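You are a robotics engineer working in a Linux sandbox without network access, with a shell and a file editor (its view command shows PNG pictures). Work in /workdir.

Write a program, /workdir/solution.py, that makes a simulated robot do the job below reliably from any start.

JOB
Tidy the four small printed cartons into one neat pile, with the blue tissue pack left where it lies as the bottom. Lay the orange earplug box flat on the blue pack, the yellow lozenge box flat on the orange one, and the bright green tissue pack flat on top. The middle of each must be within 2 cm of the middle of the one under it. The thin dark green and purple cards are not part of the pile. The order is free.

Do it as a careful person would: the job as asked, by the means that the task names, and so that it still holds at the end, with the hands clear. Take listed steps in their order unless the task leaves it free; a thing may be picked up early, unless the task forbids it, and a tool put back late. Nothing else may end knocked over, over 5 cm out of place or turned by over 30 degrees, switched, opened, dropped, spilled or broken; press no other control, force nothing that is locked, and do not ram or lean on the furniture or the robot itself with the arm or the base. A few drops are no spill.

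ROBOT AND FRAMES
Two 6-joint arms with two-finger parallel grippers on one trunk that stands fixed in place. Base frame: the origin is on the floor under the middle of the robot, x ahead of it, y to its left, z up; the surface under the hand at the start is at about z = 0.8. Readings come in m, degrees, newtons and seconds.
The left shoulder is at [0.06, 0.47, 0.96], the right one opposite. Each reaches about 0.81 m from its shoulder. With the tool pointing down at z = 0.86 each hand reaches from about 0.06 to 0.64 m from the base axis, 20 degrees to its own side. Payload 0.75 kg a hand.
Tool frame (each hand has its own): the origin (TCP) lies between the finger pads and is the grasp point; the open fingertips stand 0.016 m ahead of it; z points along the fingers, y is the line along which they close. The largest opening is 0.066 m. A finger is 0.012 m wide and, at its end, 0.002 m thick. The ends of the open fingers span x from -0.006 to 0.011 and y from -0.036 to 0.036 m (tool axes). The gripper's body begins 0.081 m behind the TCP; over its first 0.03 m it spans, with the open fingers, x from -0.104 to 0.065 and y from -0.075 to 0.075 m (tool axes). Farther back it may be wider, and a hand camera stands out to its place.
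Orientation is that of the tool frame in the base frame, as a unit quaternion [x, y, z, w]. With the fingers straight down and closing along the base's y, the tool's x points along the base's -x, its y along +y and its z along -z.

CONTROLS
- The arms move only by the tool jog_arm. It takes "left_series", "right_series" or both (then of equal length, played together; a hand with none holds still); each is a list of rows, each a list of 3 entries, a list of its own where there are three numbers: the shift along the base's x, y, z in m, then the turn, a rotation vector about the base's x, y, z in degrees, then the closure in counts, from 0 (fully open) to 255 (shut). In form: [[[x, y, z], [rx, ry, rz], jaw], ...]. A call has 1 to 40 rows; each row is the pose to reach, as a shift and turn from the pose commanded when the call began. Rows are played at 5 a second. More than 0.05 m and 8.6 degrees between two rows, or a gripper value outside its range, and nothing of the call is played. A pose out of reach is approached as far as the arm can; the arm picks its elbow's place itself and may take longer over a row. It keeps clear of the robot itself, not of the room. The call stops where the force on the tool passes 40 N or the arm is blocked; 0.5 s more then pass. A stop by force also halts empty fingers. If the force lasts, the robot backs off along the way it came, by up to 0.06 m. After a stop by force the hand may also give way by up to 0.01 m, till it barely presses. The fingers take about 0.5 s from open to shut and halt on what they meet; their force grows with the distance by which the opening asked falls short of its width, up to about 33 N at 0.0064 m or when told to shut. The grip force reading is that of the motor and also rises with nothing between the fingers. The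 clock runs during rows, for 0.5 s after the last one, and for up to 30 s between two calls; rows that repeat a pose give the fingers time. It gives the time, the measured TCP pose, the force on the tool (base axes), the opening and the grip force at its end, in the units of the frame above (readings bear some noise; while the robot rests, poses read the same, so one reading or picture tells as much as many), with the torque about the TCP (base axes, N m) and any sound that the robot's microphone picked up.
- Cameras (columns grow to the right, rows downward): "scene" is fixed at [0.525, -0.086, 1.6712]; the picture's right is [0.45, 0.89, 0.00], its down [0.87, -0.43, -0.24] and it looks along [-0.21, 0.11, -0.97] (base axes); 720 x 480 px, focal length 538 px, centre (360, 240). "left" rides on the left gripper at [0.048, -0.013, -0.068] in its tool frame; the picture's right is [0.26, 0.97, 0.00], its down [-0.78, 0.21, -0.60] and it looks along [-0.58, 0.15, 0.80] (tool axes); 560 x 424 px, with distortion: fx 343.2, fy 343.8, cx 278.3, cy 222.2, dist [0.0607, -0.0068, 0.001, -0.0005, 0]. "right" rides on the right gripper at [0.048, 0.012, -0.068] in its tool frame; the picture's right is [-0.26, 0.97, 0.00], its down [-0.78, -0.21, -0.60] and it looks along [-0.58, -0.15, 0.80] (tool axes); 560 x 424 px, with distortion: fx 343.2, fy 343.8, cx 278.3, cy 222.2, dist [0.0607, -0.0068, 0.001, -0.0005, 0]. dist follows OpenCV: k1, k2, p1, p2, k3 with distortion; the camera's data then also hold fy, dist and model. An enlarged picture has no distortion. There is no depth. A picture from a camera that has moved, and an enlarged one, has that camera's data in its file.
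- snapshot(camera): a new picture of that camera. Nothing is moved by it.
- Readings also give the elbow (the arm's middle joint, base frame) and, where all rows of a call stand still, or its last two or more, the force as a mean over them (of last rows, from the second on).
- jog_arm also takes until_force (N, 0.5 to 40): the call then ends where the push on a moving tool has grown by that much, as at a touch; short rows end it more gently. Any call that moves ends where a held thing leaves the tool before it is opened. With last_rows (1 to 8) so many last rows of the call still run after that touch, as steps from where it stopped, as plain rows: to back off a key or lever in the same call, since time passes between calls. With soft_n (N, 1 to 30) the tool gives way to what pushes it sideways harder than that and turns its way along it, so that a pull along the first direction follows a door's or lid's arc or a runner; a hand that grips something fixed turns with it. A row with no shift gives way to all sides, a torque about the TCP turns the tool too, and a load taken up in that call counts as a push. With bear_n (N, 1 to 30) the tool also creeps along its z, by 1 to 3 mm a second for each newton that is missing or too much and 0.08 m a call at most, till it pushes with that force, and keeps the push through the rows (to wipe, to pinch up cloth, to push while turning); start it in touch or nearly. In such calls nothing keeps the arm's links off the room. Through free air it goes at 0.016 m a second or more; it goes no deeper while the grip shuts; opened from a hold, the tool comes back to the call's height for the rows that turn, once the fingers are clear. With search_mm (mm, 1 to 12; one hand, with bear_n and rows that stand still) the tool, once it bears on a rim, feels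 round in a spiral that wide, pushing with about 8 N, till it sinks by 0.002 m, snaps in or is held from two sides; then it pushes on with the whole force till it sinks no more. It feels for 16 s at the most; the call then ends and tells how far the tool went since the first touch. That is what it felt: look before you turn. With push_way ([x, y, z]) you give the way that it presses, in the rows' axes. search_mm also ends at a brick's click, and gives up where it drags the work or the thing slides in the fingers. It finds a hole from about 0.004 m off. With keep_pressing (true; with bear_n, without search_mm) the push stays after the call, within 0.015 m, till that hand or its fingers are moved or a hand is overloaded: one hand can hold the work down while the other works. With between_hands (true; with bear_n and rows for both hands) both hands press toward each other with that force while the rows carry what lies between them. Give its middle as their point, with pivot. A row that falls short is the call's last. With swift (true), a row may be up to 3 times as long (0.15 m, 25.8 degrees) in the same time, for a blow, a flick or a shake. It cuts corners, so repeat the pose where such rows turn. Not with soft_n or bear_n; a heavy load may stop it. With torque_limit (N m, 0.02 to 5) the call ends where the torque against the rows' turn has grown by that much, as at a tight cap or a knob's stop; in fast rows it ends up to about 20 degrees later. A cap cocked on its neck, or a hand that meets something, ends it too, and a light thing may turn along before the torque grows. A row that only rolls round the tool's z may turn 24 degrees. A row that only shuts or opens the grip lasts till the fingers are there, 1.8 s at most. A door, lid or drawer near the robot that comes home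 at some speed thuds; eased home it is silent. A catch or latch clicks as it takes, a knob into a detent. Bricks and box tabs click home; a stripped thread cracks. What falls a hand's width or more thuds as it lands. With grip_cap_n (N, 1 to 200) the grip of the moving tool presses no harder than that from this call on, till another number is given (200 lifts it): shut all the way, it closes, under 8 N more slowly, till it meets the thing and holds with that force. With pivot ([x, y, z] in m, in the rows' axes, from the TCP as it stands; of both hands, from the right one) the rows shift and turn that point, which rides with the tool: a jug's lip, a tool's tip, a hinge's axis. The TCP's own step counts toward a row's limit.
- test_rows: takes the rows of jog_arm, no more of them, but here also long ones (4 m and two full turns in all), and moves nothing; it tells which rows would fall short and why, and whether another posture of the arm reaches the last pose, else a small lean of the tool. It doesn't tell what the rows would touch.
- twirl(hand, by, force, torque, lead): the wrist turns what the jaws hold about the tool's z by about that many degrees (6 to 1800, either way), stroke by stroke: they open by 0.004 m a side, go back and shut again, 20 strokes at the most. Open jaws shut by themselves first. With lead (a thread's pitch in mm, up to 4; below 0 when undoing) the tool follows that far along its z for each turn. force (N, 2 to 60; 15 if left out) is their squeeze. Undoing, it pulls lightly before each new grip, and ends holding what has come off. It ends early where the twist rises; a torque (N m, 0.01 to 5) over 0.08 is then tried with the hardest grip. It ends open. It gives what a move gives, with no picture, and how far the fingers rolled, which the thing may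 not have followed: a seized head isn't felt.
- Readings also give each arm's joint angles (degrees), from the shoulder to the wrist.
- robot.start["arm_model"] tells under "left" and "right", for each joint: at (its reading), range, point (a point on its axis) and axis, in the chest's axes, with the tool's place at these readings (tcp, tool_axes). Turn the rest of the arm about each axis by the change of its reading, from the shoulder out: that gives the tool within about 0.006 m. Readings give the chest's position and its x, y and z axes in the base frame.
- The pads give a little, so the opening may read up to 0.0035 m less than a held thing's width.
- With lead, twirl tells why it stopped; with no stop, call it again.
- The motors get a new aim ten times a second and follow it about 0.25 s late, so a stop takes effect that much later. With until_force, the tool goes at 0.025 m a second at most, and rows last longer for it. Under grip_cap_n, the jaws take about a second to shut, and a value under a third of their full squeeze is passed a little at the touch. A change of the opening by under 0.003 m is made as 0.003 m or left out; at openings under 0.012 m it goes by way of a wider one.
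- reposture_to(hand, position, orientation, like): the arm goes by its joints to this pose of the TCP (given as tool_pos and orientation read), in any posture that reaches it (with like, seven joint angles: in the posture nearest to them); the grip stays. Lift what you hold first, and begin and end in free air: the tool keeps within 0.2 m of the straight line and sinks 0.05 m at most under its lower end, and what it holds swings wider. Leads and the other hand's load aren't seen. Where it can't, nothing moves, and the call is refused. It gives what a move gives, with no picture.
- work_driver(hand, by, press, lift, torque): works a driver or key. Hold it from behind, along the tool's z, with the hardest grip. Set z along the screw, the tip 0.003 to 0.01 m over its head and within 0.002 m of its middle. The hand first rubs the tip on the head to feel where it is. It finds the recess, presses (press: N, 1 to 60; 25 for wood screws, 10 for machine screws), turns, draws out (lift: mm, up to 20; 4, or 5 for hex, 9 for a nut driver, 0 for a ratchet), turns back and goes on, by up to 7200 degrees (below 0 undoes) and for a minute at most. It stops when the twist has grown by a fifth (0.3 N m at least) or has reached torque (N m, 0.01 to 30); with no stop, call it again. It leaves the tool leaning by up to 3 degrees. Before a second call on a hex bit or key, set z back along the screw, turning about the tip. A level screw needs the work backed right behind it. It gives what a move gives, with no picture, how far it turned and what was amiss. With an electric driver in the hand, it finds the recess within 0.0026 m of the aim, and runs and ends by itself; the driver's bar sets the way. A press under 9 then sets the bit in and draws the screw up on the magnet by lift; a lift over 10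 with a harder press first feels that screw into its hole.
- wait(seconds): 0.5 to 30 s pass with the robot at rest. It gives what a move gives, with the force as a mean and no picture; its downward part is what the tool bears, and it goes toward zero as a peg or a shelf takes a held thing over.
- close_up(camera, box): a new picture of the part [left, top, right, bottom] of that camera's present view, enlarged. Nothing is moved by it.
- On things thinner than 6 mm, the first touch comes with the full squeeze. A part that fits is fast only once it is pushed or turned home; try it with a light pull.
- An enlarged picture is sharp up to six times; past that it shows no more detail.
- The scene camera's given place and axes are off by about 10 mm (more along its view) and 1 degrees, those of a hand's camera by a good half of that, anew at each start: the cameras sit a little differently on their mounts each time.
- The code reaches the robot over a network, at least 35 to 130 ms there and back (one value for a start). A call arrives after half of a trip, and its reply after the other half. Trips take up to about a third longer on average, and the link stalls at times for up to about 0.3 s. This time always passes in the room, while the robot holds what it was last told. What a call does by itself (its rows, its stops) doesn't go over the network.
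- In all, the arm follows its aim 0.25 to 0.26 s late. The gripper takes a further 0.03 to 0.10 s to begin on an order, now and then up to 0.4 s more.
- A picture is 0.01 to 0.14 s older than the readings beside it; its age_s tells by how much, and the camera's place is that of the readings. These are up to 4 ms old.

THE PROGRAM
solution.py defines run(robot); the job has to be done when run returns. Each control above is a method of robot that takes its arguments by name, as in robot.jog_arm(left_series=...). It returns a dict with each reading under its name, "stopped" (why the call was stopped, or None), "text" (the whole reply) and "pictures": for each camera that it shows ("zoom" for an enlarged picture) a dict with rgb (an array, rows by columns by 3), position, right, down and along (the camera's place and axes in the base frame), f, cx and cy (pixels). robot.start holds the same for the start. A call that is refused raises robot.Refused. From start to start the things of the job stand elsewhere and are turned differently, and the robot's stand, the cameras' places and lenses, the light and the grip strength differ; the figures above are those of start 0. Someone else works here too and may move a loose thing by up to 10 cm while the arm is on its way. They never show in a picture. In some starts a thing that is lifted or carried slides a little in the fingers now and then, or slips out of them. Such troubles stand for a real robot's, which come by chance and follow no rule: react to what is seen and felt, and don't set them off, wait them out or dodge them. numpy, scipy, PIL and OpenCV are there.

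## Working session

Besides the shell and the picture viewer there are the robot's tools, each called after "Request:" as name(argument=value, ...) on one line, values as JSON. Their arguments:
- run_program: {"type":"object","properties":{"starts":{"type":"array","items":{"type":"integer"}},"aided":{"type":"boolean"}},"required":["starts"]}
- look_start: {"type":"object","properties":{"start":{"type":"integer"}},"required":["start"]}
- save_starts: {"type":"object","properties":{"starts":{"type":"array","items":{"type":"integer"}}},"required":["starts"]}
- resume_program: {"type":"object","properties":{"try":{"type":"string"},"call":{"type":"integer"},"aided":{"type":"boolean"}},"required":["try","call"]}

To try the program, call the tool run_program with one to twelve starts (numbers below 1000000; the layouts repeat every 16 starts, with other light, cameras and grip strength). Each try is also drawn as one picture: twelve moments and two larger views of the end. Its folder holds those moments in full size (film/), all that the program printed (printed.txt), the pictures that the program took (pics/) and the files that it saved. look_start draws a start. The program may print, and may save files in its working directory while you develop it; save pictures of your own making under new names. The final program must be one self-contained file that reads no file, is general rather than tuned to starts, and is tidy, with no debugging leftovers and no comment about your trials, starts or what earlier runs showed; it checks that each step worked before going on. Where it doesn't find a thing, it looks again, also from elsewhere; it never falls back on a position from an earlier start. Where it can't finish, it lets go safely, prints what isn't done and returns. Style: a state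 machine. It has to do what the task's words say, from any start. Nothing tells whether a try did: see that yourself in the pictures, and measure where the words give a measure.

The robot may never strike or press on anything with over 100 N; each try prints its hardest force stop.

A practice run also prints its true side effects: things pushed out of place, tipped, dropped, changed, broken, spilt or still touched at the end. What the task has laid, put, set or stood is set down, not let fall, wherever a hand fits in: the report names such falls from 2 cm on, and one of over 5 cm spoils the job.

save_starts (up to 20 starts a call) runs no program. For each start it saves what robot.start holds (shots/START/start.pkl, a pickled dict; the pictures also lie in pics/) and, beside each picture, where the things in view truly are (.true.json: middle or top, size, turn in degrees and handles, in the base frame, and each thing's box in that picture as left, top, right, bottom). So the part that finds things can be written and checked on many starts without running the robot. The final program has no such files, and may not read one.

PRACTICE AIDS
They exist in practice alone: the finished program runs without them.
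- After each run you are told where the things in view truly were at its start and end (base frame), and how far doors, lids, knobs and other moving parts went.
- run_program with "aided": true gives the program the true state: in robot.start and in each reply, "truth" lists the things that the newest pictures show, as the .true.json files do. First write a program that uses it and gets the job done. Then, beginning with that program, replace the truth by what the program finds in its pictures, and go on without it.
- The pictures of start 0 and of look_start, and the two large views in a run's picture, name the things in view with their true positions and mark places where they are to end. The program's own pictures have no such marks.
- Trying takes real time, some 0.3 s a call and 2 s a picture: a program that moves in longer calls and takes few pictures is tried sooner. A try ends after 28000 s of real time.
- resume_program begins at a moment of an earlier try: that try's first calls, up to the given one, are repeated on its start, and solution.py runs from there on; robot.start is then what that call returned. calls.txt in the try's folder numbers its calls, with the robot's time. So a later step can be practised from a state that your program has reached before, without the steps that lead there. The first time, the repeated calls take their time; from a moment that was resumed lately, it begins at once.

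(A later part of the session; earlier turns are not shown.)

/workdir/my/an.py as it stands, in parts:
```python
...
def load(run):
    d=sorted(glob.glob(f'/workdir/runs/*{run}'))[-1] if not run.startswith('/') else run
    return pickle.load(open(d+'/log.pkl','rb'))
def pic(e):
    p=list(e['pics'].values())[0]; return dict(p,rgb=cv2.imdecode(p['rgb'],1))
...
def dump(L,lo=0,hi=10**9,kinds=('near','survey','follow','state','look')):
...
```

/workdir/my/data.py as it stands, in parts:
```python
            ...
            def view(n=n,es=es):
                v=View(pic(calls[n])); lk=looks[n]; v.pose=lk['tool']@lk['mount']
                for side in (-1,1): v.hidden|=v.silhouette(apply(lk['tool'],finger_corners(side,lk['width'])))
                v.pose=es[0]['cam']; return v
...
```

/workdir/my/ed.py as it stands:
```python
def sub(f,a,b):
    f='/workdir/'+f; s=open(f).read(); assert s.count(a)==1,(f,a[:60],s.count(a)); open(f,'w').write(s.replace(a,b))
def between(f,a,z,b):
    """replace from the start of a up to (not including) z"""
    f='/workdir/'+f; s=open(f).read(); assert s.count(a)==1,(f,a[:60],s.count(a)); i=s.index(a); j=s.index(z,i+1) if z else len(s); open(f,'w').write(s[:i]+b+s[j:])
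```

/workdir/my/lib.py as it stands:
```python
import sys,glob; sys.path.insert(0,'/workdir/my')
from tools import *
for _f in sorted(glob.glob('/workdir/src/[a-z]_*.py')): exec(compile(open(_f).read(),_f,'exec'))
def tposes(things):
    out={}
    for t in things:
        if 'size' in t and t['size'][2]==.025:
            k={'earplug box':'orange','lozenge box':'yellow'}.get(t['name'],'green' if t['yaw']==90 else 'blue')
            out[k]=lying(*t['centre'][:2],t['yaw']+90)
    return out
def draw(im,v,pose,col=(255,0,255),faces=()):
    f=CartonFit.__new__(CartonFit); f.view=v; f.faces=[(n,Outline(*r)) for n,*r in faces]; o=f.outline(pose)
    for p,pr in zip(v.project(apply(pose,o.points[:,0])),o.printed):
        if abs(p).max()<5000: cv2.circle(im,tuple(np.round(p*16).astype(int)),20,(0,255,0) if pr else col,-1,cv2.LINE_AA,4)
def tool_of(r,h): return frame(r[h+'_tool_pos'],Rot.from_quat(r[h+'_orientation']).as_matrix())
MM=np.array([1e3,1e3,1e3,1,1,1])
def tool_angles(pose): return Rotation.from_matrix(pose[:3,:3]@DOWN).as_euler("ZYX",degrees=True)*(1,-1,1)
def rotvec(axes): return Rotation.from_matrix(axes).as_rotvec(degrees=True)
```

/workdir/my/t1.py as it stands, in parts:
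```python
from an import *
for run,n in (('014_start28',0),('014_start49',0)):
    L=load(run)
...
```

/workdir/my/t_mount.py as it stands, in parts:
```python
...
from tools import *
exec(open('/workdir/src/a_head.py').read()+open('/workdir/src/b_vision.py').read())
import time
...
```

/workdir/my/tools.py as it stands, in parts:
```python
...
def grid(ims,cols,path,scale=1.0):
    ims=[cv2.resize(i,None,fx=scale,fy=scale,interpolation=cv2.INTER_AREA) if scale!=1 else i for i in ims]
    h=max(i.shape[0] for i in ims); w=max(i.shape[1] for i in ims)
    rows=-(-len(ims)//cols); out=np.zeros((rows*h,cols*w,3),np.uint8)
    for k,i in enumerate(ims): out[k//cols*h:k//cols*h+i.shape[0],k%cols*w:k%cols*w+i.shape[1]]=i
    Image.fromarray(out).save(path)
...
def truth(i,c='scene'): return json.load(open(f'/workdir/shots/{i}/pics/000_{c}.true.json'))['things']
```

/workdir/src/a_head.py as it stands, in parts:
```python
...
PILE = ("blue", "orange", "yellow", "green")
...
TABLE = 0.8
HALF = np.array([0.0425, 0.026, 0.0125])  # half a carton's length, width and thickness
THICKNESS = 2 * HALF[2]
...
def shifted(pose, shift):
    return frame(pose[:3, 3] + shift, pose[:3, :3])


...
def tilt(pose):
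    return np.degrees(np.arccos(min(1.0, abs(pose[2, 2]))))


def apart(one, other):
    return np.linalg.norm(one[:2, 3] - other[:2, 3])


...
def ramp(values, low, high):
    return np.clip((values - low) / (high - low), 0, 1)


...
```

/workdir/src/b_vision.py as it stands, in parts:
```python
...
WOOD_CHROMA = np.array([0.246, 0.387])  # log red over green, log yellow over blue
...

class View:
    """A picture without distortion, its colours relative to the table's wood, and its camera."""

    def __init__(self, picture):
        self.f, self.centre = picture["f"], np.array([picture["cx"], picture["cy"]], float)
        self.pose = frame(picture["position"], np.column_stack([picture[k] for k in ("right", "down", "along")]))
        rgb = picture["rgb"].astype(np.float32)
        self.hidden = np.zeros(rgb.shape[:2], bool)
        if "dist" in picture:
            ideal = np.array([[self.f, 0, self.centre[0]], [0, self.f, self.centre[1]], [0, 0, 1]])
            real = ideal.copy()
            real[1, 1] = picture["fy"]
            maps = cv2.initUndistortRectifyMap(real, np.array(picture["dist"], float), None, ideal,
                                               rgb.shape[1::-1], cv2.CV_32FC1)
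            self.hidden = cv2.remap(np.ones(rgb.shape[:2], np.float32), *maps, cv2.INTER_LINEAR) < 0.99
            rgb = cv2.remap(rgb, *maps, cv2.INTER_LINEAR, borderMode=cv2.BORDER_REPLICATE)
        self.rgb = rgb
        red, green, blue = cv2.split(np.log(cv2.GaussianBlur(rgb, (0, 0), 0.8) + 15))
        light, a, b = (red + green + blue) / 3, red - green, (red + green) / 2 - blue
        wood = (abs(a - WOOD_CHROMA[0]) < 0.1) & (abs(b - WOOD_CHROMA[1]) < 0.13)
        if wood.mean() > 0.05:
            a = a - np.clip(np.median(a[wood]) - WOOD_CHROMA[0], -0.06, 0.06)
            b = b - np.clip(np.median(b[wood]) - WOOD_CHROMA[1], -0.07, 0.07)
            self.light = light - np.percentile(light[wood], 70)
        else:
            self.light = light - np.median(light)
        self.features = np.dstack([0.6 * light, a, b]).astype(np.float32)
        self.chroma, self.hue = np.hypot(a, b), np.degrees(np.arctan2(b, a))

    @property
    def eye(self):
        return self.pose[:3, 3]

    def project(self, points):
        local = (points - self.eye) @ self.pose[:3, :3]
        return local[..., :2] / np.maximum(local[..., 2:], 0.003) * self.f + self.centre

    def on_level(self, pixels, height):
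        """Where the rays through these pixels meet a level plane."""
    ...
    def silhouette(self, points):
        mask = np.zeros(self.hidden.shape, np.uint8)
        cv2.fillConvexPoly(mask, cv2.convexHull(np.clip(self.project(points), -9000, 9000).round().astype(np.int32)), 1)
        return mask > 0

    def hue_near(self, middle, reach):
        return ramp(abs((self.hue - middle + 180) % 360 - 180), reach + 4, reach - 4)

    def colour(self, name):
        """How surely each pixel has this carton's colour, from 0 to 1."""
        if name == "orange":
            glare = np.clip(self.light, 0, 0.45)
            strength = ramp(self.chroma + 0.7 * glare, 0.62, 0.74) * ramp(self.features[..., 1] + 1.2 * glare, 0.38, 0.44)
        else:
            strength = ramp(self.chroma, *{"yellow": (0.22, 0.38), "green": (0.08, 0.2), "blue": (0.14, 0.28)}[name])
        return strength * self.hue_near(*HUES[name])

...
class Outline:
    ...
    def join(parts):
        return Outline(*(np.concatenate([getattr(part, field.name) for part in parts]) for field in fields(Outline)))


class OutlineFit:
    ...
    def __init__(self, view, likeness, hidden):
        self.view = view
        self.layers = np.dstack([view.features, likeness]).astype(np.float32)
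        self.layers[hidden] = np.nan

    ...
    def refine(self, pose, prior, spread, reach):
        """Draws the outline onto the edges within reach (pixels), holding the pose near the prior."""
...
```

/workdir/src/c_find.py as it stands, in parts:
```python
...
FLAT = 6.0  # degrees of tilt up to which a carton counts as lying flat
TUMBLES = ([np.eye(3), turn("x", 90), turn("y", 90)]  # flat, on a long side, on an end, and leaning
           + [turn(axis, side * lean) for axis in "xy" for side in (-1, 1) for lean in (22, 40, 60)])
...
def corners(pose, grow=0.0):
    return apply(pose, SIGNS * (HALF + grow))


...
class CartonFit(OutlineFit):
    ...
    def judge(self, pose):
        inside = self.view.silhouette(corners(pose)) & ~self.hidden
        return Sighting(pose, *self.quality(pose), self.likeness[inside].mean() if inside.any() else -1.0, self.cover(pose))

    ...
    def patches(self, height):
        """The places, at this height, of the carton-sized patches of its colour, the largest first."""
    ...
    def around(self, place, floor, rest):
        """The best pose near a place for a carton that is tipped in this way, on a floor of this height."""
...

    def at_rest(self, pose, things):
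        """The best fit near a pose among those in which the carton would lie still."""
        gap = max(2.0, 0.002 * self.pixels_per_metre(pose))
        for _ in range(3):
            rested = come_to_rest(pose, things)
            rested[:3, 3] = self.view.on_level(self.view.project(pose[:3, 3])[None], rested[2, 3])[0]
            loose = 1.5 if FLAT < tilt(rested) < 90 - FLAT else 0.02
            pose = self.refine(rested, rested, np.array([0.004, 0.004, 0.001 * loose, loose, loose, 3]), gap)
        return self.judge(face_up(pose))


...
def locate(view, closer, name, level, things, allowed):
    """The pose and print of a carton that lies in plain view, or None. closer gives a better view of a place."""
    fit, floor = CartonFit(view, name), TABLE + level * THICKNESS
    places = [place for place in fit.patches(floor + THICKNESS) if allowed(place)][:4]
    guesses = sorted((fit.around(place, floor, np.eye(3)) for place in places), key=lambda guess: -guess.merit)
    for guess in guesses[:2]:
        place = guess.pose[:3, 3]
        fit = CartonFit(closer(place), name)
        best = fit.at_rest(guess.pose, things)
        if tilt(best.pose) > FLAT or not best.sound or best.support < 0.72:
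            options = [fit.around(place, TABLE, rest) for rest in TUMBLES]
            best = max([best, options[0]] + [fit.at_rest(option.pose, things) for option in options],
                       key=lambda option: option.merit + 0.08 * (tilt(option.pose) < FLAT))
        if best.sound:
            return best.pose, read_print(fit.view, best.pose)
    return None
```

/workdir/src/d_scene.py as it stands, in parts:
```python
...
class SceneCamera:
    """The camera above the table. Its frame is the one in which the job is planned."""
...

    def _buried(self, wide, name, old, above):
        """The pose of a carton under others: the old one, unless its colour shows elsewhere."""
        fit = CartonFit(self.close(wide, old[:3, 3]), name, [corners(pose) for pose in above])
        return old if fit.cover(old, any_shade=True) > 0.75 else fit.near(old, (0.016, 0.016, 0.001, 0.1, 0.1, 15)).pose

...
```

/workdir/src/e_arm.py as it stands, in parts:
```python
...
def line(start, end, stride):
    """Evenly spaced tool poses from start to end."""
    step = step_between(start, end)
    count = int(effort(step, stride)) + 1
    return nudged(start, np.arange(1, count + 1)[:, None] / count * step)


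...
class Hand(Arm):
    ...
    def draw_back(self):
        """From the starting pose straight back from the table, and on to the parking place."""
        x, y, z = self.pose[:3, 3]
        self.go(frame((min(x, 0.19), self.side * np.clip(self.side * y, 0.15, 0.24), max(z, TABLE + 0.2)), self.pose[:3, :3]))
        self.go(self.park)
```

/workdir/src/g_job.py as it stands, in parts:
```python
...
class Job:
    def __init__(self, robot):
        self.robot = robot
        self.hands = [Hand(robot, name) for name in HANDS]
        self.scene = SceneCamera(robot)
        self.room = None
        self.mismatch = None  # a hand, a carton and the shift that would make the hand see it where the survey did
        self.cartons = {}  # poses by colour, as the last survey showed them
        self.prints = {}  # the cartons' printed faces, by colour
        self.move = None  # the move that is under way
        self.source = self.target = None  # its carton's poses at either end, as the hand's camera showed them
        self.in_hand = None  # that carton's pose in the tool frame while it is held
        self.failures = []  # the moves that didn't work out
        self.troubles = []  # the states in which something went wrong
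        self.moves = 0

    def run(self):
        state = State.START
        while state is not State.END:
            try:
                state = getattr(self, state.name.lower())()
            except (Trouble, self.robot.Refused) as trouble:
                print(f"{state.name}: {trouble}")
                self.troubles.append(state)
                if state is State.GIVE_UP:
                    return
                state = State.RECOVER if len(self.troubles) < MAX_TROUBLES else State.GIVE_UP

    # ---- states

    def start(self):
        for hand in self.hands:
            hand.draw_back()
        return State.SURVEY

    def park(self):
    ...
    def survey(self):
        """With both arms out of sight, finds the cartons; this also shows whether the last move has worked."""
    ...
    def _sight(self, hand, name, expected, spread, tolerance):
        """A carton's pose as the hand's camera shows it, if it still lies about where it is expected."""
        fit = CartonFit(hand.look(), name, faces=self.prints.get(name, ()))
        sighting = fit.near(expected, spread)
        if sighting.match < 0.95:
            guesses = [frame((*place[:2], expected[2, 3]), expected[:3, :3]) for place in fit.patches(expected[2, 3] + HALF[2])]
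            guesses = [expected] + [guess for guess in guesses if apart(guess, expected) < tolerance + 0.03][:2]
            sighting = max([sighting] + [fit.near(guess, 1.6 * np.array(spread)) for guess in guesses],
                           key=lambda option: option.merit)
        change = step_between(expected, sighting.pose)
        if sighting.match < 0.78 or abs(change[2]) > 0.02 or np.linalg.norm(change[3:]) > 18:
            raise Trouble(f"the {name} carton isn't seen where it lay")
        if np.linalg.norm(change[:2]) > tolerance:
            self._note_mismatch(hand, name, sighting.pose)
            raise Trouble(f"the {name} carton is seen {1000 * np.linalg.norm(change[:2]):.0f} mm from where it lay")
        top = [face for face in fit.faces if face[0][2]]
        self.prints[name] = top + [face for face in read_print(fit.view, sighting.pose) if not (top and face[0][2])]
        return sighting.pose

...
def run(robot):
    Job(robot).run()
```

View /workdir/my/a.png

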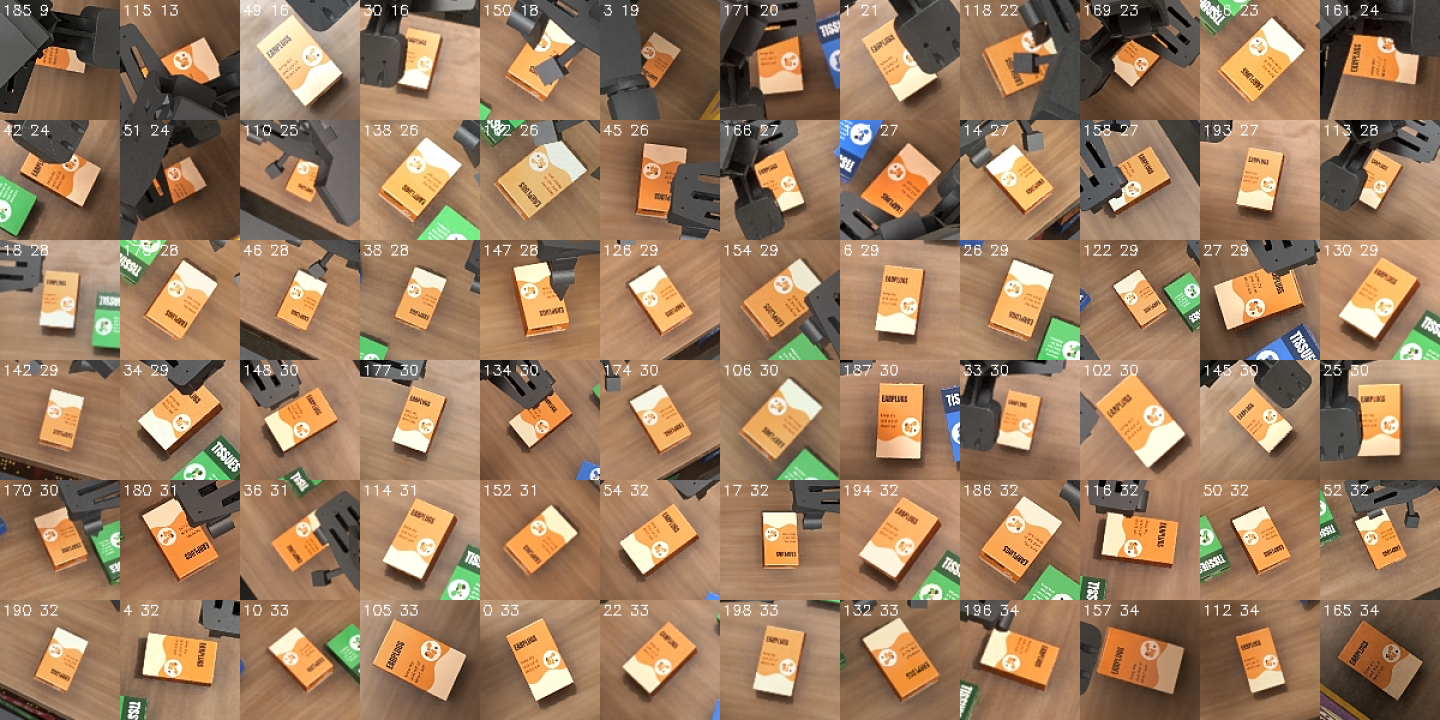

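```bash
cd /workdir/my && cat > t3.py <<'EOF'
from an import *
import os
def feats(v):
    lin=(cv2.GaussianBlur(v.rgb,(0,0),.8)/255)**2.2
    w=lin[...,0]-lin[...,2]
    a,b=v.features[...,1],v.features[...,2]
    wood=(abs(a-WOOD_CHROMA[0])<.1)&(abs(b-WOOD_CHROMA[1])<.13)
    return w,wood
def show(v,tag):
    w,wood=feats(v); ref=np.percentile(w[wood],70) if wood.mean()>.05 else np.nan
    im=v.rgb.clip(0,255).astype(np.uint8)
    r=np.clip(w/ref/3*255,0,255).astype(np.uint8)
    col=cv2.applyColorMap(r,cv2.COLORMAP_JET)[...,::-1].copy()
    cv2.putText(col,f"{tag} ref {ref:.2f} wood {wood.mean():.2f}",(5,20),0,.6,(255,255,255),2)
    own=(v.colour('orange')*255).astype(np.uint8)
    return [im,col,np.dstack([own]*3)]
L=load('014_start49'); ims=[]
for n in (7,9,64,50):
    c=[e for e in L if e['n']==n and e['kind']=='call'][0]; v=View(pic(c)); ims+=show(v,n)
    if n==9:
        for p in ((360,240),(330,200),(200,240),(550,240)): print(p,v.rgb[p[1],p[0]],v.features[p[1],p[0],1:],v.chroma[p[1],p[0]],v.hue[p[1],p[0]],v.light[p[1],p[0]])
grid(ims,3,'a.png',.55)
EOF
python t3.py
```

```text
(360, 240) [255. 189. 128.] [0.2927 0.509 ] 0.5871668870758837 60.09412518106961 -0.05937624
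(330, 200) [255. 196. 142.] [0.2566 0.4316] 0.5020773462508887 59.2640377820485 -0.016379833
(200, 240) [161. 148. 134.] [0.0907 0.1388] 0.16583031604762782 56.833155133753806 -0.2624278
(550, 240) [157. 139. 123.] [0.1205 0.1772] 0.2143118167673452 55.77824355222028 -0.31470633
```

View /workdir/my/a.png

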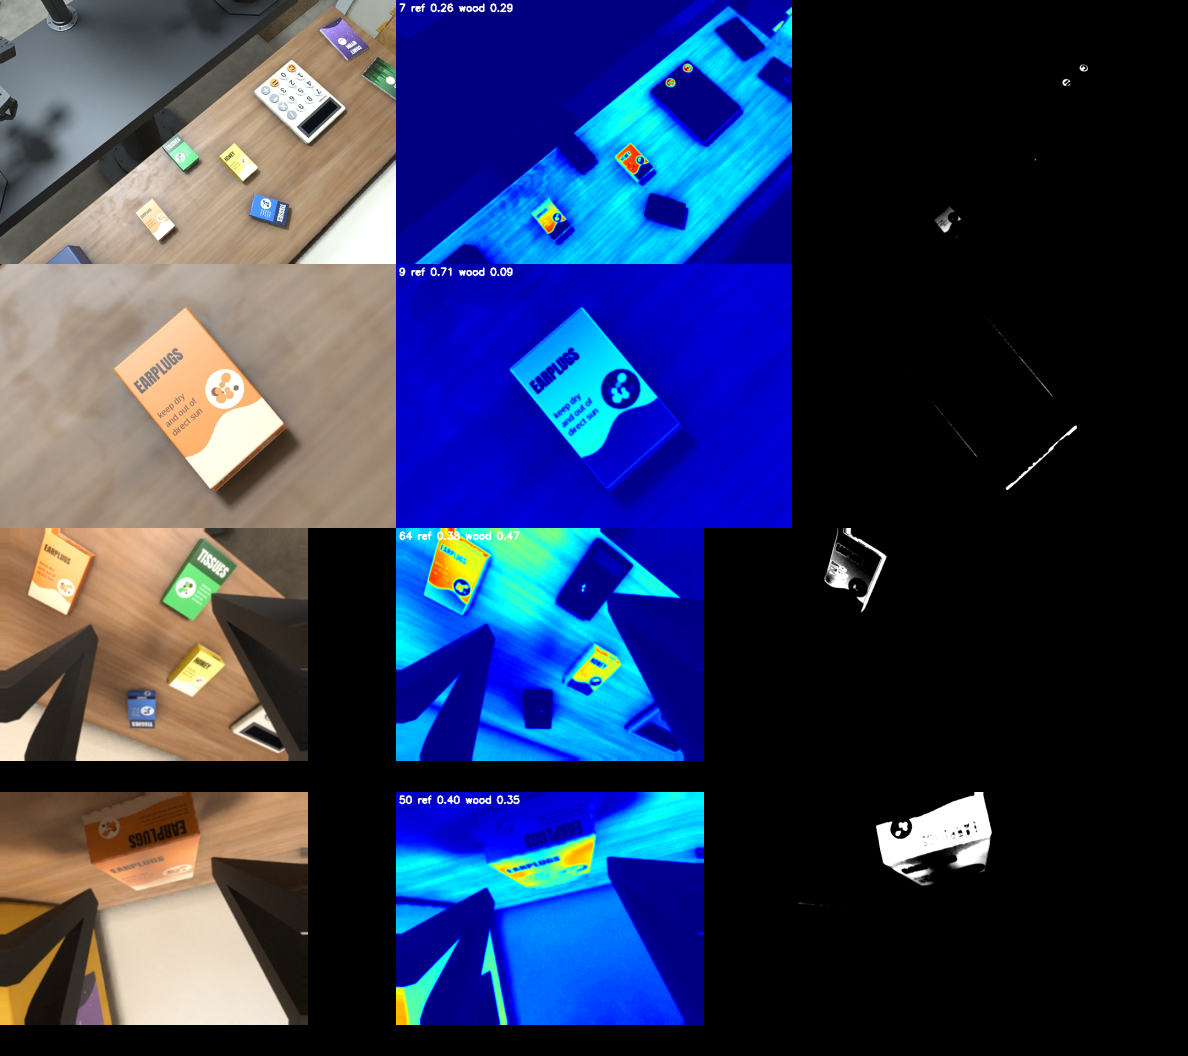

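```bash
cd /workdir/my && cat > t4.py <<'EOF'
from an import *
import os
S=sorted(int(x) for x in os.listdir('/workdir/shots'))
def feats(v):
    lin=(cv2.GaussianBlur(v.rgb,(0,0),.8)/255)**2.2
    w=lin[...,0]-lin[...,2]
    a,b=v.features[...,1],v.features[...,2]
    wood=(abs(a-WOOD_CHROMA[0])<.1)&(abs(b-WOOD_CHROMA[1])<.13)
    return w,wood
out={}
for i in S:
    st=start(i)
    for cam in ('scene','left','right'):
        v=View(st['pictures'][cam]); w,wood=feats(v)
        if wood.mean()<.05: continue
        ref=np.percentile(w[wood],70)
        m=v.hue_near(60,13)>.5
        ins=np.zeros_like(m); other=np.zeros_like(m)
        for t in truth(i,cam):
            l,tp,r,b=t['box']; sl=np.s_[max(tp-8,0):b+8,max(l-8,0):r+8]
            if t['name']=='earplug box': ins[sl]=1
            elif 'calculator' in t['name'] or 'lozenge' in t['name']: other[sl]=1
        f=np.dstack([v.chroma,w/ref,w,v.features[...,1],v.light])
        out[i,cam]=(f[m&ins&~other][::2].astype(np.float16),f[m&~ins&~other&~v.hidden][::20].astype(np.float16))
pickle.dump(out,open('t4.pkl','wb'))
EOF
python t4.py; cat > t5.py <<'EOF'
from lib import *
D=pickle.load(open('t4.pkl','rb')); ims=[]
for cams in (('scene',),('left','right')):
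  for col,hi in ((1,5),(2,1.1)):
    H=[]
    for k in (0,1):
        f=np.vstack([v[k] for (i,c),v in D.items() if c in cams]).astype(float)
        h=np.histogram2d(f[:,col],f[:,0],bins=(100,120),range=((0,hi),(0,1.5)))[0]; H.append(np.log1p(h)/np.log1p(h.max()))
    im=np.dstack([H[0],H[1],H[1]*0])[::-1]; im=cv2.resize((im*255).astype(np.uint8),None,fx=5,fy=4,interpolation=0)
    for c in np.arange(0,1.5,.25): cv2.line(im,(int(c*400),0),(int(c*400),400),(80,80,160),1)
    for y in np.arange(0,hi,1 if col==1 else .2): cv2.line(im,(0,int(400-y/hi*400)),(600,int(400-y/hi*400)),(80,80,160),1)
    cv2.putText(im,f"{cams} {col}",(5,20),0,.6,(255,255,255),1); ims.append(im)
grid(ims,2,'a.png')
EOF
python t5.py
```

```text
Traceback (most recent call last):
  File "/workdir/my/t4.py", line 20, in <module>
    l,tp,r,b=t['box']; sl=np.s_[max(tp-8,0):b+8,max(l-8,0):r+8]
             ~^^^^^^^
KeyError: 'box'
Traceback (most recent call last):
  File "/workdir/my/t5.py", line 2, in <module>
    D=pickle.load(open('t4.pkl','rb')); ims=[]
                  ~~~~^^^^^^^^^^^^^^^
FileNotFoundError: [Errno 2] No such file or directory: 't4.pkl'
```

View /workdir/my/a.png

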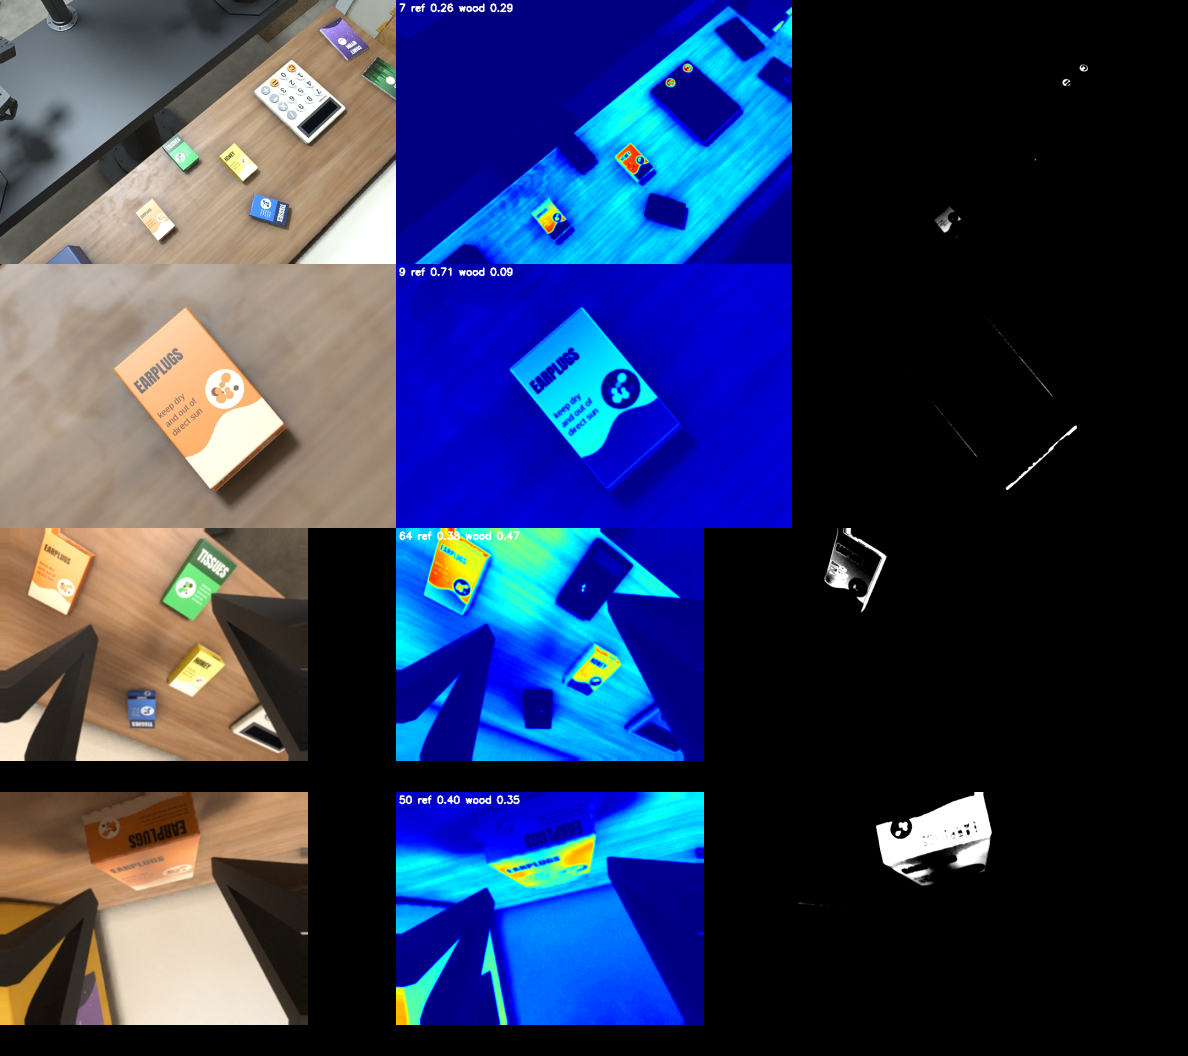

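```bash
cd /workdir/my && sed -i "s/            l,tp,r,b=t\['box'\]; sl=/            if 'box' not in t: continue\n            l,tp,r,b=t['box']; sl=/" t4.py && python t4.py && python t5.py && echo ok
```

```text
ok
```

View /workdir/my/a.png

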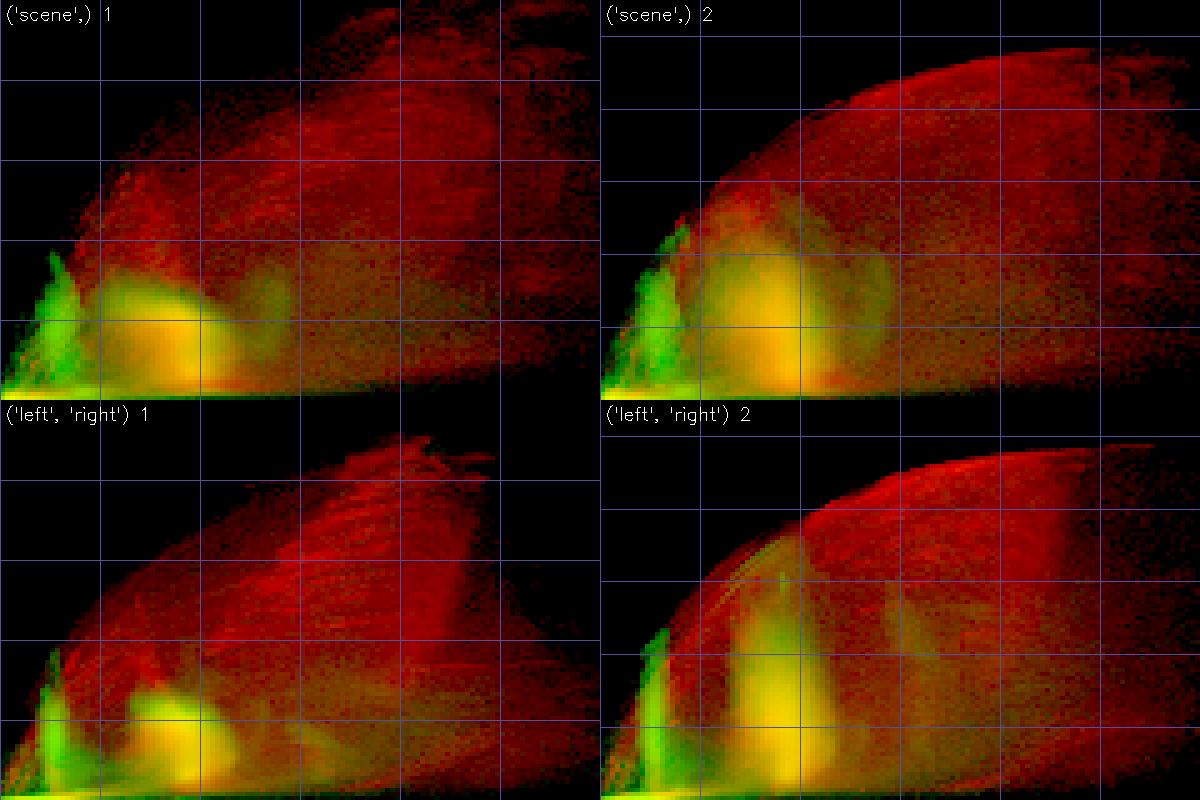

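```bash
cd /workdir/my && cp -r ../src src_v3 && cat > e1.py <<'EOF'
from ed import *
sub('src/b_vision.py','''    def __init__(self, picture):
        self.f,''','''    def __init__(self, picture, wood=None):
        """wood is the look of the table in a wider picture of the same camera."""
        self.f,''')
between('src/b_vision.py','        red, green, blue = cv2.split(np.log','    @property\n    def eye','''        smooth = cv2.GaussianBlur(rgb, (0, 0), 0.8)
        red, green, blue = cv2.split(np.log(smooth + 15))
        light, a, b = (red + green + blue) / 3, red - green, (red + green) / 2 - blue
        warmth = (smooth / 255) ** 2.2 @ (1, 0, -1)  # red less blue, which a white glare leaves as it is
        self.wood = wood or wood_look(light, warmth, a, b)
        self.light, self.warmth, a, b = light - self.wood[0], warmth / self.wood[1], a - self.wood[2], b - self.wood[3]
        self.features = np.dstack([0.6 * light, a, b]).astype(np.float32)
        self.chroma, self.hue = np.hypot(a, b), np.degrees(np.arctan2(b, a))

''')
sub('src/b_vision.py','''class View:''','''def wood_look(light, warmth, a, b):
    """The brightness and warmth of the table's wood in a picture, and the picture's colour cast."""
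    wood = (abs(a - WOOD_CHROMA[0]) < 0.1) & (abs(b - WOOD_CHROMA[1]) < 0.13)
    if wood.mean() < 0.05:
        return np.median(light), 0.3, 0.0, 0.0
    return (np.percentile(light[wood], 70), np.percentile(warmth[wood], 70),
            np.clip(np.median(a[wood]) - WOOD_CHROMA[0], -0.06, 0.06), np.clip(np.median(b[wood]) - WOOD_CHROMA[1], -0.07, 0.07))


class View:''')
between('src/b_vision.py','            glare = np.clip(self.light','        else:\n            strength','''            glow = np.clip(self.warmth - 1.2, 0, 1.2)
            strength = ramp(self.chroma + 0.35 * glow, 0.62, 0.74) * ramp(self.features[..., 1] + 0.6 * glow, 0.38, 0.44)
''')
EOF
cat ed.py; python e1.py; sed -n 8,50p ../src/b_vision.py
cat > t6.py <<'EOF'
from an import *
for d in sorted(glob.glob('/workdir/runs/014*')):
    L=load(d); cs=[e for e in L if e['kind']=='call' and e['pics']]
    w=View(pic(cs[0])); o=[]
    for c in cs[1:4]:
        l,t,r,b=c['args']['box']; z=pic(c)['rgb']
        o.append((z.mean((0,1))/w.rgb[t:b,l:r].mean((0,1))).round(2))
    print(d[-10:],*o)
EOF
python t6.py
```

```text
def sub(f,a,b):
    f='/workdir/'+f; s=open(f).read(); assert s.count(a)==1,(f,a[:60],s.count(a)); open(f,'w').write(s.replace(a,b))
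def between(f,a,z,b):
    """replace from the start of a up to (not including) z"""
    f='/workdir/'+f; s=open(f).read(); assert s.count(a)==1,(f,a[:60],s.count(a)); i=s.index(a); j=s.index(z,i+1) if z else len(s); open(f,'w').write(s[:i]+b+s[j:])

def wood_look(light, warmth, a, b):
    """The brightness and warmth of the table's wood in a picture, and the picture's colour cast."""
    wood = (abs(a - WOOD_CHROMA[0]) < 0.1) & (abs(b - WOOD_CHROMA[1]) < 0.13)
    if wood.mean() < 0.05:
        return np.median(light), 0.3, 0.0, 0.0
    return (np.percentile(light[wood], 70), np.percentile(warmth[wood], 70),
            np.clip(np.median(a[wood]) - WOOD_CHROMA[0], -0.06, 0.06), np.clip(np.median(b[wood]) - WOOD_CHROMA[1], -0.07, 0.07))


class View:
    """A picture without distortion, its colours relative to the table's wood, and its camera."""

    def __init__(self, picture, wood=None):
        """wood is the look of the table in a wider picture of the same camera."""
        self.f, self.centre = picture["f"], np.array([picture["cx"], picture["cy"]], float)
        self.pose = frame(picture["position"], np.column_stack([picture[k] for k in ("right", "down", "along")]))
        rgb = picture["rgb"].astype(np.float32)
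        self.hidden = np.zeros(rgb.shape[:2], bool)
        if "dist" in picture:
            ideal = np.array([[self.f, 0, self.centre[0]], [0, self.f, self.centre[1]], [0, 0, 1]])
            real = ideal.copy()
            real[1, 1] = picture["fy"]
            maps = cv2.initUndistortRectifyMap(real, np.array(picture["dist"], float), None, ideal,
                                               rgb.shape[1::-1], cv2.CV_32FC1)
            self.hidden = cv2.remap(np.ones(rgb.shape[:2], np.float32), *maps, cv2.INTER_LINEAR) < 0.99
            rgb = cv2.remap(rgb, *maps, cv2.INTER_LINEAR, borderMode=cv2.BORDER_REPLICATE)
        self.rgb = rgb
        smooth = cv2.GaussianBlur(rgb, (0, 0), 0.8)
        red, green, blue = cv2.split(np.log(smooth + 15))
        light, a, b = (red + green + blue) / 3, red - green, (red + green) / 2 - blue
        warmth = (smooth / 255) ** 2.2 @ (1, 0, -1)  # red less blue, which a white glare leaves as it is
        self.wood = wood or wood_look(light, warmth, a, b)
        self.light, self.warmth, a, b = light - self.wood[0], warmth / self.wood[1], a - self.wood[2], b - self.wood[3]
        self.features = np.dstack([0.6 * light, a, b]).astype(np.float32)
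        self.chroma, self.hue = np.hypot(a, b), np.degrees(np.arctan2(b, a))

    @property
    def eye(self):
        return self.pose[:3, 3]

    def project(self, points):
        local = (points - self.eye) @ self.pose[:3, :3]
014_start1 [0.85 0.84 0.85] [0.87 0.84 0.82] [0.83 0.81 0.76]
14_start11 [0.82 0.78 0.77] [0.83 0.79 0.77] [0.81 0.79 0.74]
14_start12 [1.09 1.09 1.09] [1.03 1.04 1.03] [1.02 1.02 1.02]
14_start15 [1.04 1.04 1.05] [0.99 0.99 0.99] [0.97 0.97 0.96]
14_start17 [0.91 0.9  0.91] [0.91 0.88 0.87] [0.88 0.85 0.82]
14_start22 [0.82 0.81 0.81] [0.85 0.81 0.79] [0.83 0.8  0.76]
14_start28 [1.08 1.08 1.08] [1.03 1.03 1.03] [1.02 1.02 1.02]
014_start4 [1.01 1.01 1.01] [0.95 0.95 0.94] [0.96 0.95 0.93]
14_start49 [0.84 0.84 0.86] [0.87 0.85 0.83] [0.77 0.78 0.77]
014_start5 [1.01 1.02 1.01] [1. 1. 1.] [0.99 0.99 0.99]
014_start8 [0.86 0.85 0.86] [0.87 0.85 0.84] [0.88 0.86 0.82]
014_start9 [0.89 0.88 0.89] [0.9  0.87 0.85] [0.87 0.85 0.83]
```

```bash
cd /workdir/my && cat > e2.py <<'EOF'
from ed import *
between('src/d_scene.py','    def __init__(self, robot):\n        self.robot = robot\n','    def _buried','''    def __init__(self, robot):
        self.robot, self.shift = robot, np.zeros(3)

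    def _view(self, picture, wood=None):
        return View({**picture, "position": picture["position"] + self.shift}, wood)

    def wide(self):
        return self._view(self.robot.snapshot(camera="scene")["pictures"]["scene"])

    def close(self, wide, place):
        """An enlarged view of this place, as bright as the wide one."""
        size = np.array(wide.hidden.shape[::-1])
        half = np.array([1.5, 1.0]) * 0.075 * wide.f / np.linalg.norm(place - wide.eye)
        middle = np.clip(wide.project(place), half, size - half)
        left, top, right, bottom = part = np.r_[middle - half, middle + half].round().astype(int).tolist()
        picture = self.robot.close_up(camera="scene", box=part)["pictures"]["zoom"]
        gain = np.median(wide.rgb[top:bottom, left:right], (0, 1)) / np.maximum(np.median(picture["rgb"], (0, 1)), 1)
        return self._view({**picture, "rgb": picture["rgb"] * gain}, wide.wood)

    def gauge(self):
        """Corrects the camera's distance from the table by the size at which it shows the cartons."""
        wide, rises = self.wide(), []
        for name in PILE:
            for guess in CartonFit(wide, name).guesses(TABLE, ahead)[:1]:
                fit = CartonFit(self.close(wide, guess[:3, 3]), name)
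                pose = fit.refine(guess, guess, np.array([0.03, 0.03, 0.03, 0.02, 0.02, 5]), 10)
                if fit.judge(pose).sound:
                    rises.append(pose[2, 3] - TABLE - HALF[2])
        self.shift = self.shift - np.median(rises or [0.0]) * wide.pose[:3, 2] / wide.pose[2, 2]

''')
sub('src/c_find.py','''    def at_rest(self, pose, things):''','''    def guesses(self, floor, allowed):
        """The poses in which the carton may be lying flat on a floor of this height, the likeliest first."""
        places = [place for place in self.patches(floor + THICKNESS) if allowed(place)][:4]
        sightings = sorted((self.around(place, floor, np.eye(3)) for place in places), key=lambda sighting: -sighting.merit)
        return [sighting.pose for sighting in sightings]

    def at_rest(self, pose, things):''')
between('src/c_find.py','    fit, floor = CartonFit(view, name), TABLE','        if best.sound:\n            return best.pose','''    floor = TABLE + level * THICKNESS
    for guess in CartonFit(view, name).guesses(floor, allowed)[:2]:
        place = guess[:3, 3]
        fit = CartonFit(closer(place), name)
        best = fit.at_rest(guess, things)
        if tilt(best.pose) > FLAT or not best.sound or best.support < 0.72:
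            options = [fit.around(place, height, np.eye(3)) for height in {TABLE, floor}]
            options += [fit.at_rest(fit.around(place, TABLE, rest).pose, things) for rest in TUMBLES]
            best = max([best] + options, key=lambda option: option.merit + 0.08 * (tilt(option.pose) < FLAT))
''')
sub('src/g_job.py','''            hand.draw_back()
        return''','''            hand.draw_back()
        self.scene.gauge()
        return''')
sub('src/g_job.py','''        if sighting.match < 0.78 or abs''','''        needed = 0.62 if np.linalg.norm(change[:3]) < 0.003 else 0.78
        if sighting.match < needed or abs''')
EOF
python e2.py
cat > fake.py <<'EOF'
"""a robot that replays the scene pictures of one logged survey"""
from an import *
class Replay:
    def __init__(s,L,n0):
        cs=[e for e in L if e['kind']=='call' and e['n']>=n0]; s.wide=pic(cs[0]); s.zooms=[]
        assert cs[0]['name']=='snapshot'
        for c in cs[1:]:
            if c['name']!='close_up': break
            s.zooms.append((np.array(c['args']['box']),pic(c)))
        s.missed=0
    def snapshot(s,camera): return {'pictures':{'scene':s.wide}}
    def close_up(s,camera,box):
        box=np.array(box)
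        if s.zooms:
            b,p=min(s.zooms,key=lambda z:abs(z[0]-box).max())
            if abs(b-box).max()<22: return {'pictures':{'zoom':p}}
        s.missed+=1; return {'pictures':{'zoom':fake_zoom(s.wide,box)}}
def fake_zoom(w,box):
    l,t,r,b=box; k=720/(r-l)
    M=np.array([[k,0,(0.5-l)*k-.5],[0,k,(0.5-t)*k-.5]])
    return dict(w,rgb=cv2.warpAffine(w['rgb'],M,(720,round((b-t)*k)),flags=cv2.INTER_CUBIC),f=w['f']*k,cx=(w['cx']+.5-l)*k-.5,cy=(w['cy']+.5-t)*k-.5)
class Still:
    def __init__(s,p): s.wide=p
    def snapshot(s,camera): return {'pictures':{'scene':s.wide}}
    def close_up(s,camera,box): return {'pictures':{'zoom':fake_zoom(s.wide,box)}}
def first_truth(run):
    n=int(run.split('start')[-1]); return tposes(truth(n%16))
EOF
cat > t7.py <<'EOF'
from fake import *
import time
J=CartonFit.judge
for d in sorted(glob.glob('/workdir/runs/014*'))+sorted(glob.glob('/workdir/runs/012*')):
    L=load(d); n0=[e['n'] for e in L if e['kind']=='call' and e['state']=='survey'][0]
    sc=SceneCamera(Replay(L,n0)); rec=[]
    def j(self,pose):
        s=J(self,pose)
        if self.view.f>1500: rec.append(s)
        return s
    CartonFit.judge=j
    t=time.time(); sc.gauge(); g=[(round(1000*(s.pose[2,3]-.8125)),round(s.support,2)) for s in rec]; CartonFit.judge=J
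    t1=time.time(); w=sc.wide(); C,P=sc.survey(w,{},None,None); T=first_truth(d)
    sup=[CartonFit(sc.close(w,C[n][:3,3]),n).judge(C[n]) for n in C]
    A=np.array([C[n][:2,3] for n in C]); B=np.array([T[n][:2,3] for n in C]); A-=A.mean(0); B-=B.mean(0)
    print(d[-10:],' '.join('%d/%.2f'%x for x in g),'| scale %.3f'%(np.linalg.norm(A)/np.linalg.norm(B)),'sup',*['%.2f'%s.support for s in sup],'fill',*['%.2f'%s.fill for s in sup],'t %.1f %.1f'%(t1-t,time.time()-t1))
EOF
python t7.py
```

```text
014_start1 -21/0.82 -3/0.85 0/0.91 -15/0.77 | scale 1.018 sup 0.84 0.85 0.84 0.78 fill 0.69 0.61 0.66 0.57 t 1.2 1.7
14_start11 -3/0.85 2/0.93 -2/0.94 -5/0.89 | scale 1.019 sup 0.85 0.90 0.94 0.90 fill 0.74 0.80 0.65 0.53 t 1.0 1.4
14_start12 -7/1.00 -8/0.91 -7/0.95 -7/0.84 | scale 1.009 sup 1.00 0.91 0.94 0.84 fill 0.74 0.88 0.80 0.65 t 0.6 1.1
14_start15 2/0.97 1/0.95 5/0.94 -4/0.91 | scale 1.012 sup 0.97 0.95 0.94 0.91 fill 0.76 0.84 0.75 0.76 t 1.4 1.8
14_start17 -9/0.99 -11/0.85 -7/0.88 -6/0.88 | scale 1.009 sup 0.99 0.85 0.87 0.88 fill 0.72 0.64 0.71 0.76 t 1.2 1.6
14_start22 5/0.87 7/0.91 12/1.00 5/0.75 | scale 1.009 sup 0.87 0.91 0.98 0.75 fill 0.57 0.90 0.84 0.43 t 0.9 1.4
14_start28 -22/0.91 -25/0.90 -24/0.84 -22/0.89 | scale 1.010 sup 0.91 0.90 0.84 0.89 fill 0.68 0.83 0.72 0.79 t 0.8 1.3
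014_start4 -10/0.92 -10/0.88 -10/0.98 -24/0.77 | scale 1.005 sup 0.92 0.88 0.98 0.73 fill 0.70 0.63 0.73 0.68 t 1.2 1.7
14_start49 -12/0.88 -9/0.86 -11/0.89 -15/0.84 | scale 1.015 sup 0.88 0.86 0.89 0.86 fill 0.72 0.58 0.62 0.63 t 1.3 1.9
014_start5 -22/0.84 -16/0.95 -22/0.87 -19/0.91 | scale 1.011 sup 0.85 0.92 0.87 0.91 fill 0.71 0.91 0.72 0.77 t 1.5 2.0
014_start8 -8/1.02 -15/0.92 -8/0.95 -12/0.91 | scale 1.009 sup 1.02 0.89 0.94 0.90 fill 0.79 0.87 0.73 0.72 t 1.5 1.9
014_start9 -12/0.90 22/0.91 16/0.98 1/0.67 | scale 1.015 sup 0.76 0.84 0.94 0.71 fill 0.69 0.91 0.87 0.57 t 1.3 5.2
012_start1 -21/0.82 -3/0.85 0/0.91 -16/0.77 | scale 1.018 sup 0.84 0.84 0.84 0.78 fill 0.69 0.62 0.66 0.57 t 1.2 1.7
12_start10 8/0.94 7/0.79 6/0.92 7/0.85 | scale 1.014 sup 0.94 0.80 0.92 0.85 fill 0.72 0.69 0.64 0.66 t 1.1 1.5
12_start11 -3/0.85 2/0.93 -3/0.94 -5/0.89 | scale 1.020 sup 0.85 0.90 0.94 0.90 fill 0.74 0.80 0.65 0.53 t 1.0 1.6
12_start12 -7/1.00 -8/0.91 -7/0.95 -7/0.84 | scale 1.009 sup 1.00 0.91 0.94 0.84 fill 0.74 0.88 0.80 0.65 t 0.7 1.1
12_start13 -14/0.91 -16/0.85 -13/0.88 -15/0.85 | scale 1.010 sup 0.92 0.85 0.89 0.86 fill 0.77 0.82 0.72 0.73 t 1.2 1.7
12_start14 3/0.92 -4/0.88 1/0.89 0/0.87 | scale 1.011 sup 0.91 0.87 0.89 0.87 fill 0.76 0.66 0.64 0.72 t 1.0 1.5
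12_start15 2/0.97 1/0.95 5/0.94 -4/0.91 | scale 1.012 sup 0.97 0.95 0.94 0.91 fill 0.76 0.85 0.75 0.76 t 1.3 1.7
012_start2 4/0.95 11/0.91 5/0.86 -1/0.93 | scale 1.014 sup 0.94 0.89 0.86 0.88 fill 0.66 0.77 0.64 0.79 t 0.7 1.2
012_start4 -10/0.92 -10/0.88 -10/0.98 -23/0.77 | scale 1.005 sup 0.92 0.88 0.98 0.73 fill 0.70 0.63 0.73 0.68 t 1.2 1.7
012_start5 -22/0.84 -16/0.95 -22/0.87 -19/0.91 | scale 1.011 sup 0.85 0.92 0.87 0.91 fill 0.71 0.91 0.72 0.77 t 1.6 1.8
012_start8 -8/1.02 -15/0.92 -8/0.95 -12/0.91 | scale 1.009 sup 1.02 0.89 0.94 0.90 fill 0.79 0.87 0.74 0.72 t 1.3 1.6
012_start9 -12/0.90 22/0.91 16/0.98 1/0.67 | scale 1.015 sup 0.76 0.84 0.94 0.71 fill 0.69 0.91 0.87 0.57 t 1.1 4.8
```

```bash
cd /workdir/my && cat > t8.py <<'EOF'
from fake import *
import os
from multiprocessing import Pool
S=sorted(int(x) for x in os.listdir('/workdir/shots'))
def one(i):
    cv2.setNumThreads(1)
    sc=SceneCamera(Still(start(i)['pictures']['scene'])); sc.gauge(); w=sc.wide(); C,P=sc.survey(w,{},None,None)
    T=tposes(truth(i%16)) ; T.update(tposes(truth(i)))
    return i,C,T,sc.shift
if __name__=='__main__':
    with Pool(2) as p: R=p.map(one,S)
    pickle.dump(R,open('t8.pkl','wb'))
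EOF
OMP_NUM_THREADS=1 OPENBLAS_NUM_THREADS=1 timeout 575 python t8.py; ls -la t8.pkl
```

```text
ls: cannot access 't8.pkl': No such file or directory
```

```bash
cd /workdir/my && OMP_NUM_THREADS=1 OPENBLAS_NUM_THREADS=1 python t8.py; ls -la t8.pkl
```

```text
Still running in the background as job /tmp/bash_jobs.1000/12b9b89163be (pid 7535).
```

```bash
cd /workdir/my && cat > t9.py <<'EOF'
from fake import *
R=pickle.load(open('t8.pkl','rb')); ims=[]; n=0; bad=0
sh=[r[3][2] for r in R]; print('shift z',np.percentile(sh,[0,5,25,50,75,95,100]))
for i,C,T,shift in R:
    p=start(i)['pictures']['scene']; v=View(dict(p,position=p['position']+shift))
    off=np.median([C[k][:3,3]-T[k][:3,3] for k in C if k in T],0) if C else np.zeros(3)
    for k in T:
        n+=1; tp=shifted(T[k],off*(1,1,0))
        vis=v.silhouette(corners(tp)); own=(v.colour(k)>.5)[vis].mean() if vis.any() else 0
        dark=((v.chroma<.2)&(v.light<0))[vis].mean() if vis.any() else 1
        wrong=k in C and (apart(C[k],tp)>.012 or tilt(C[k])>6 or abs(C[k][2,3]-.8125)>.008)
        miss=k not in C and dark<.15
        if wrong or miss:
            im=p['rgb'].copy()
            if k in C: draw(im,v,C[k])
            cx,cy=v.project((C[k] if k in C else tp)[:3,3]).astype(int).clip(0,(719,479))
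            im=np.pad(im,[(60,60),(60,60),(0,0)])[cy:cy+120,cx:cx+120].copy()
            cv2.putText(im,f"{i} {k[0]} {'WRONG' if wrong else 'miss'}",(2,12),0,.4,(255,255,255),1); ims.append(im)
print(n,len(ims)); grid(ims[:72],10,'a.png',1.2)
EOF
python t9.py
```

```text
shift z [-0.036  -0.0163 -0.004   0.0051  0.0132  0.0262  0.0586]
624 71
```

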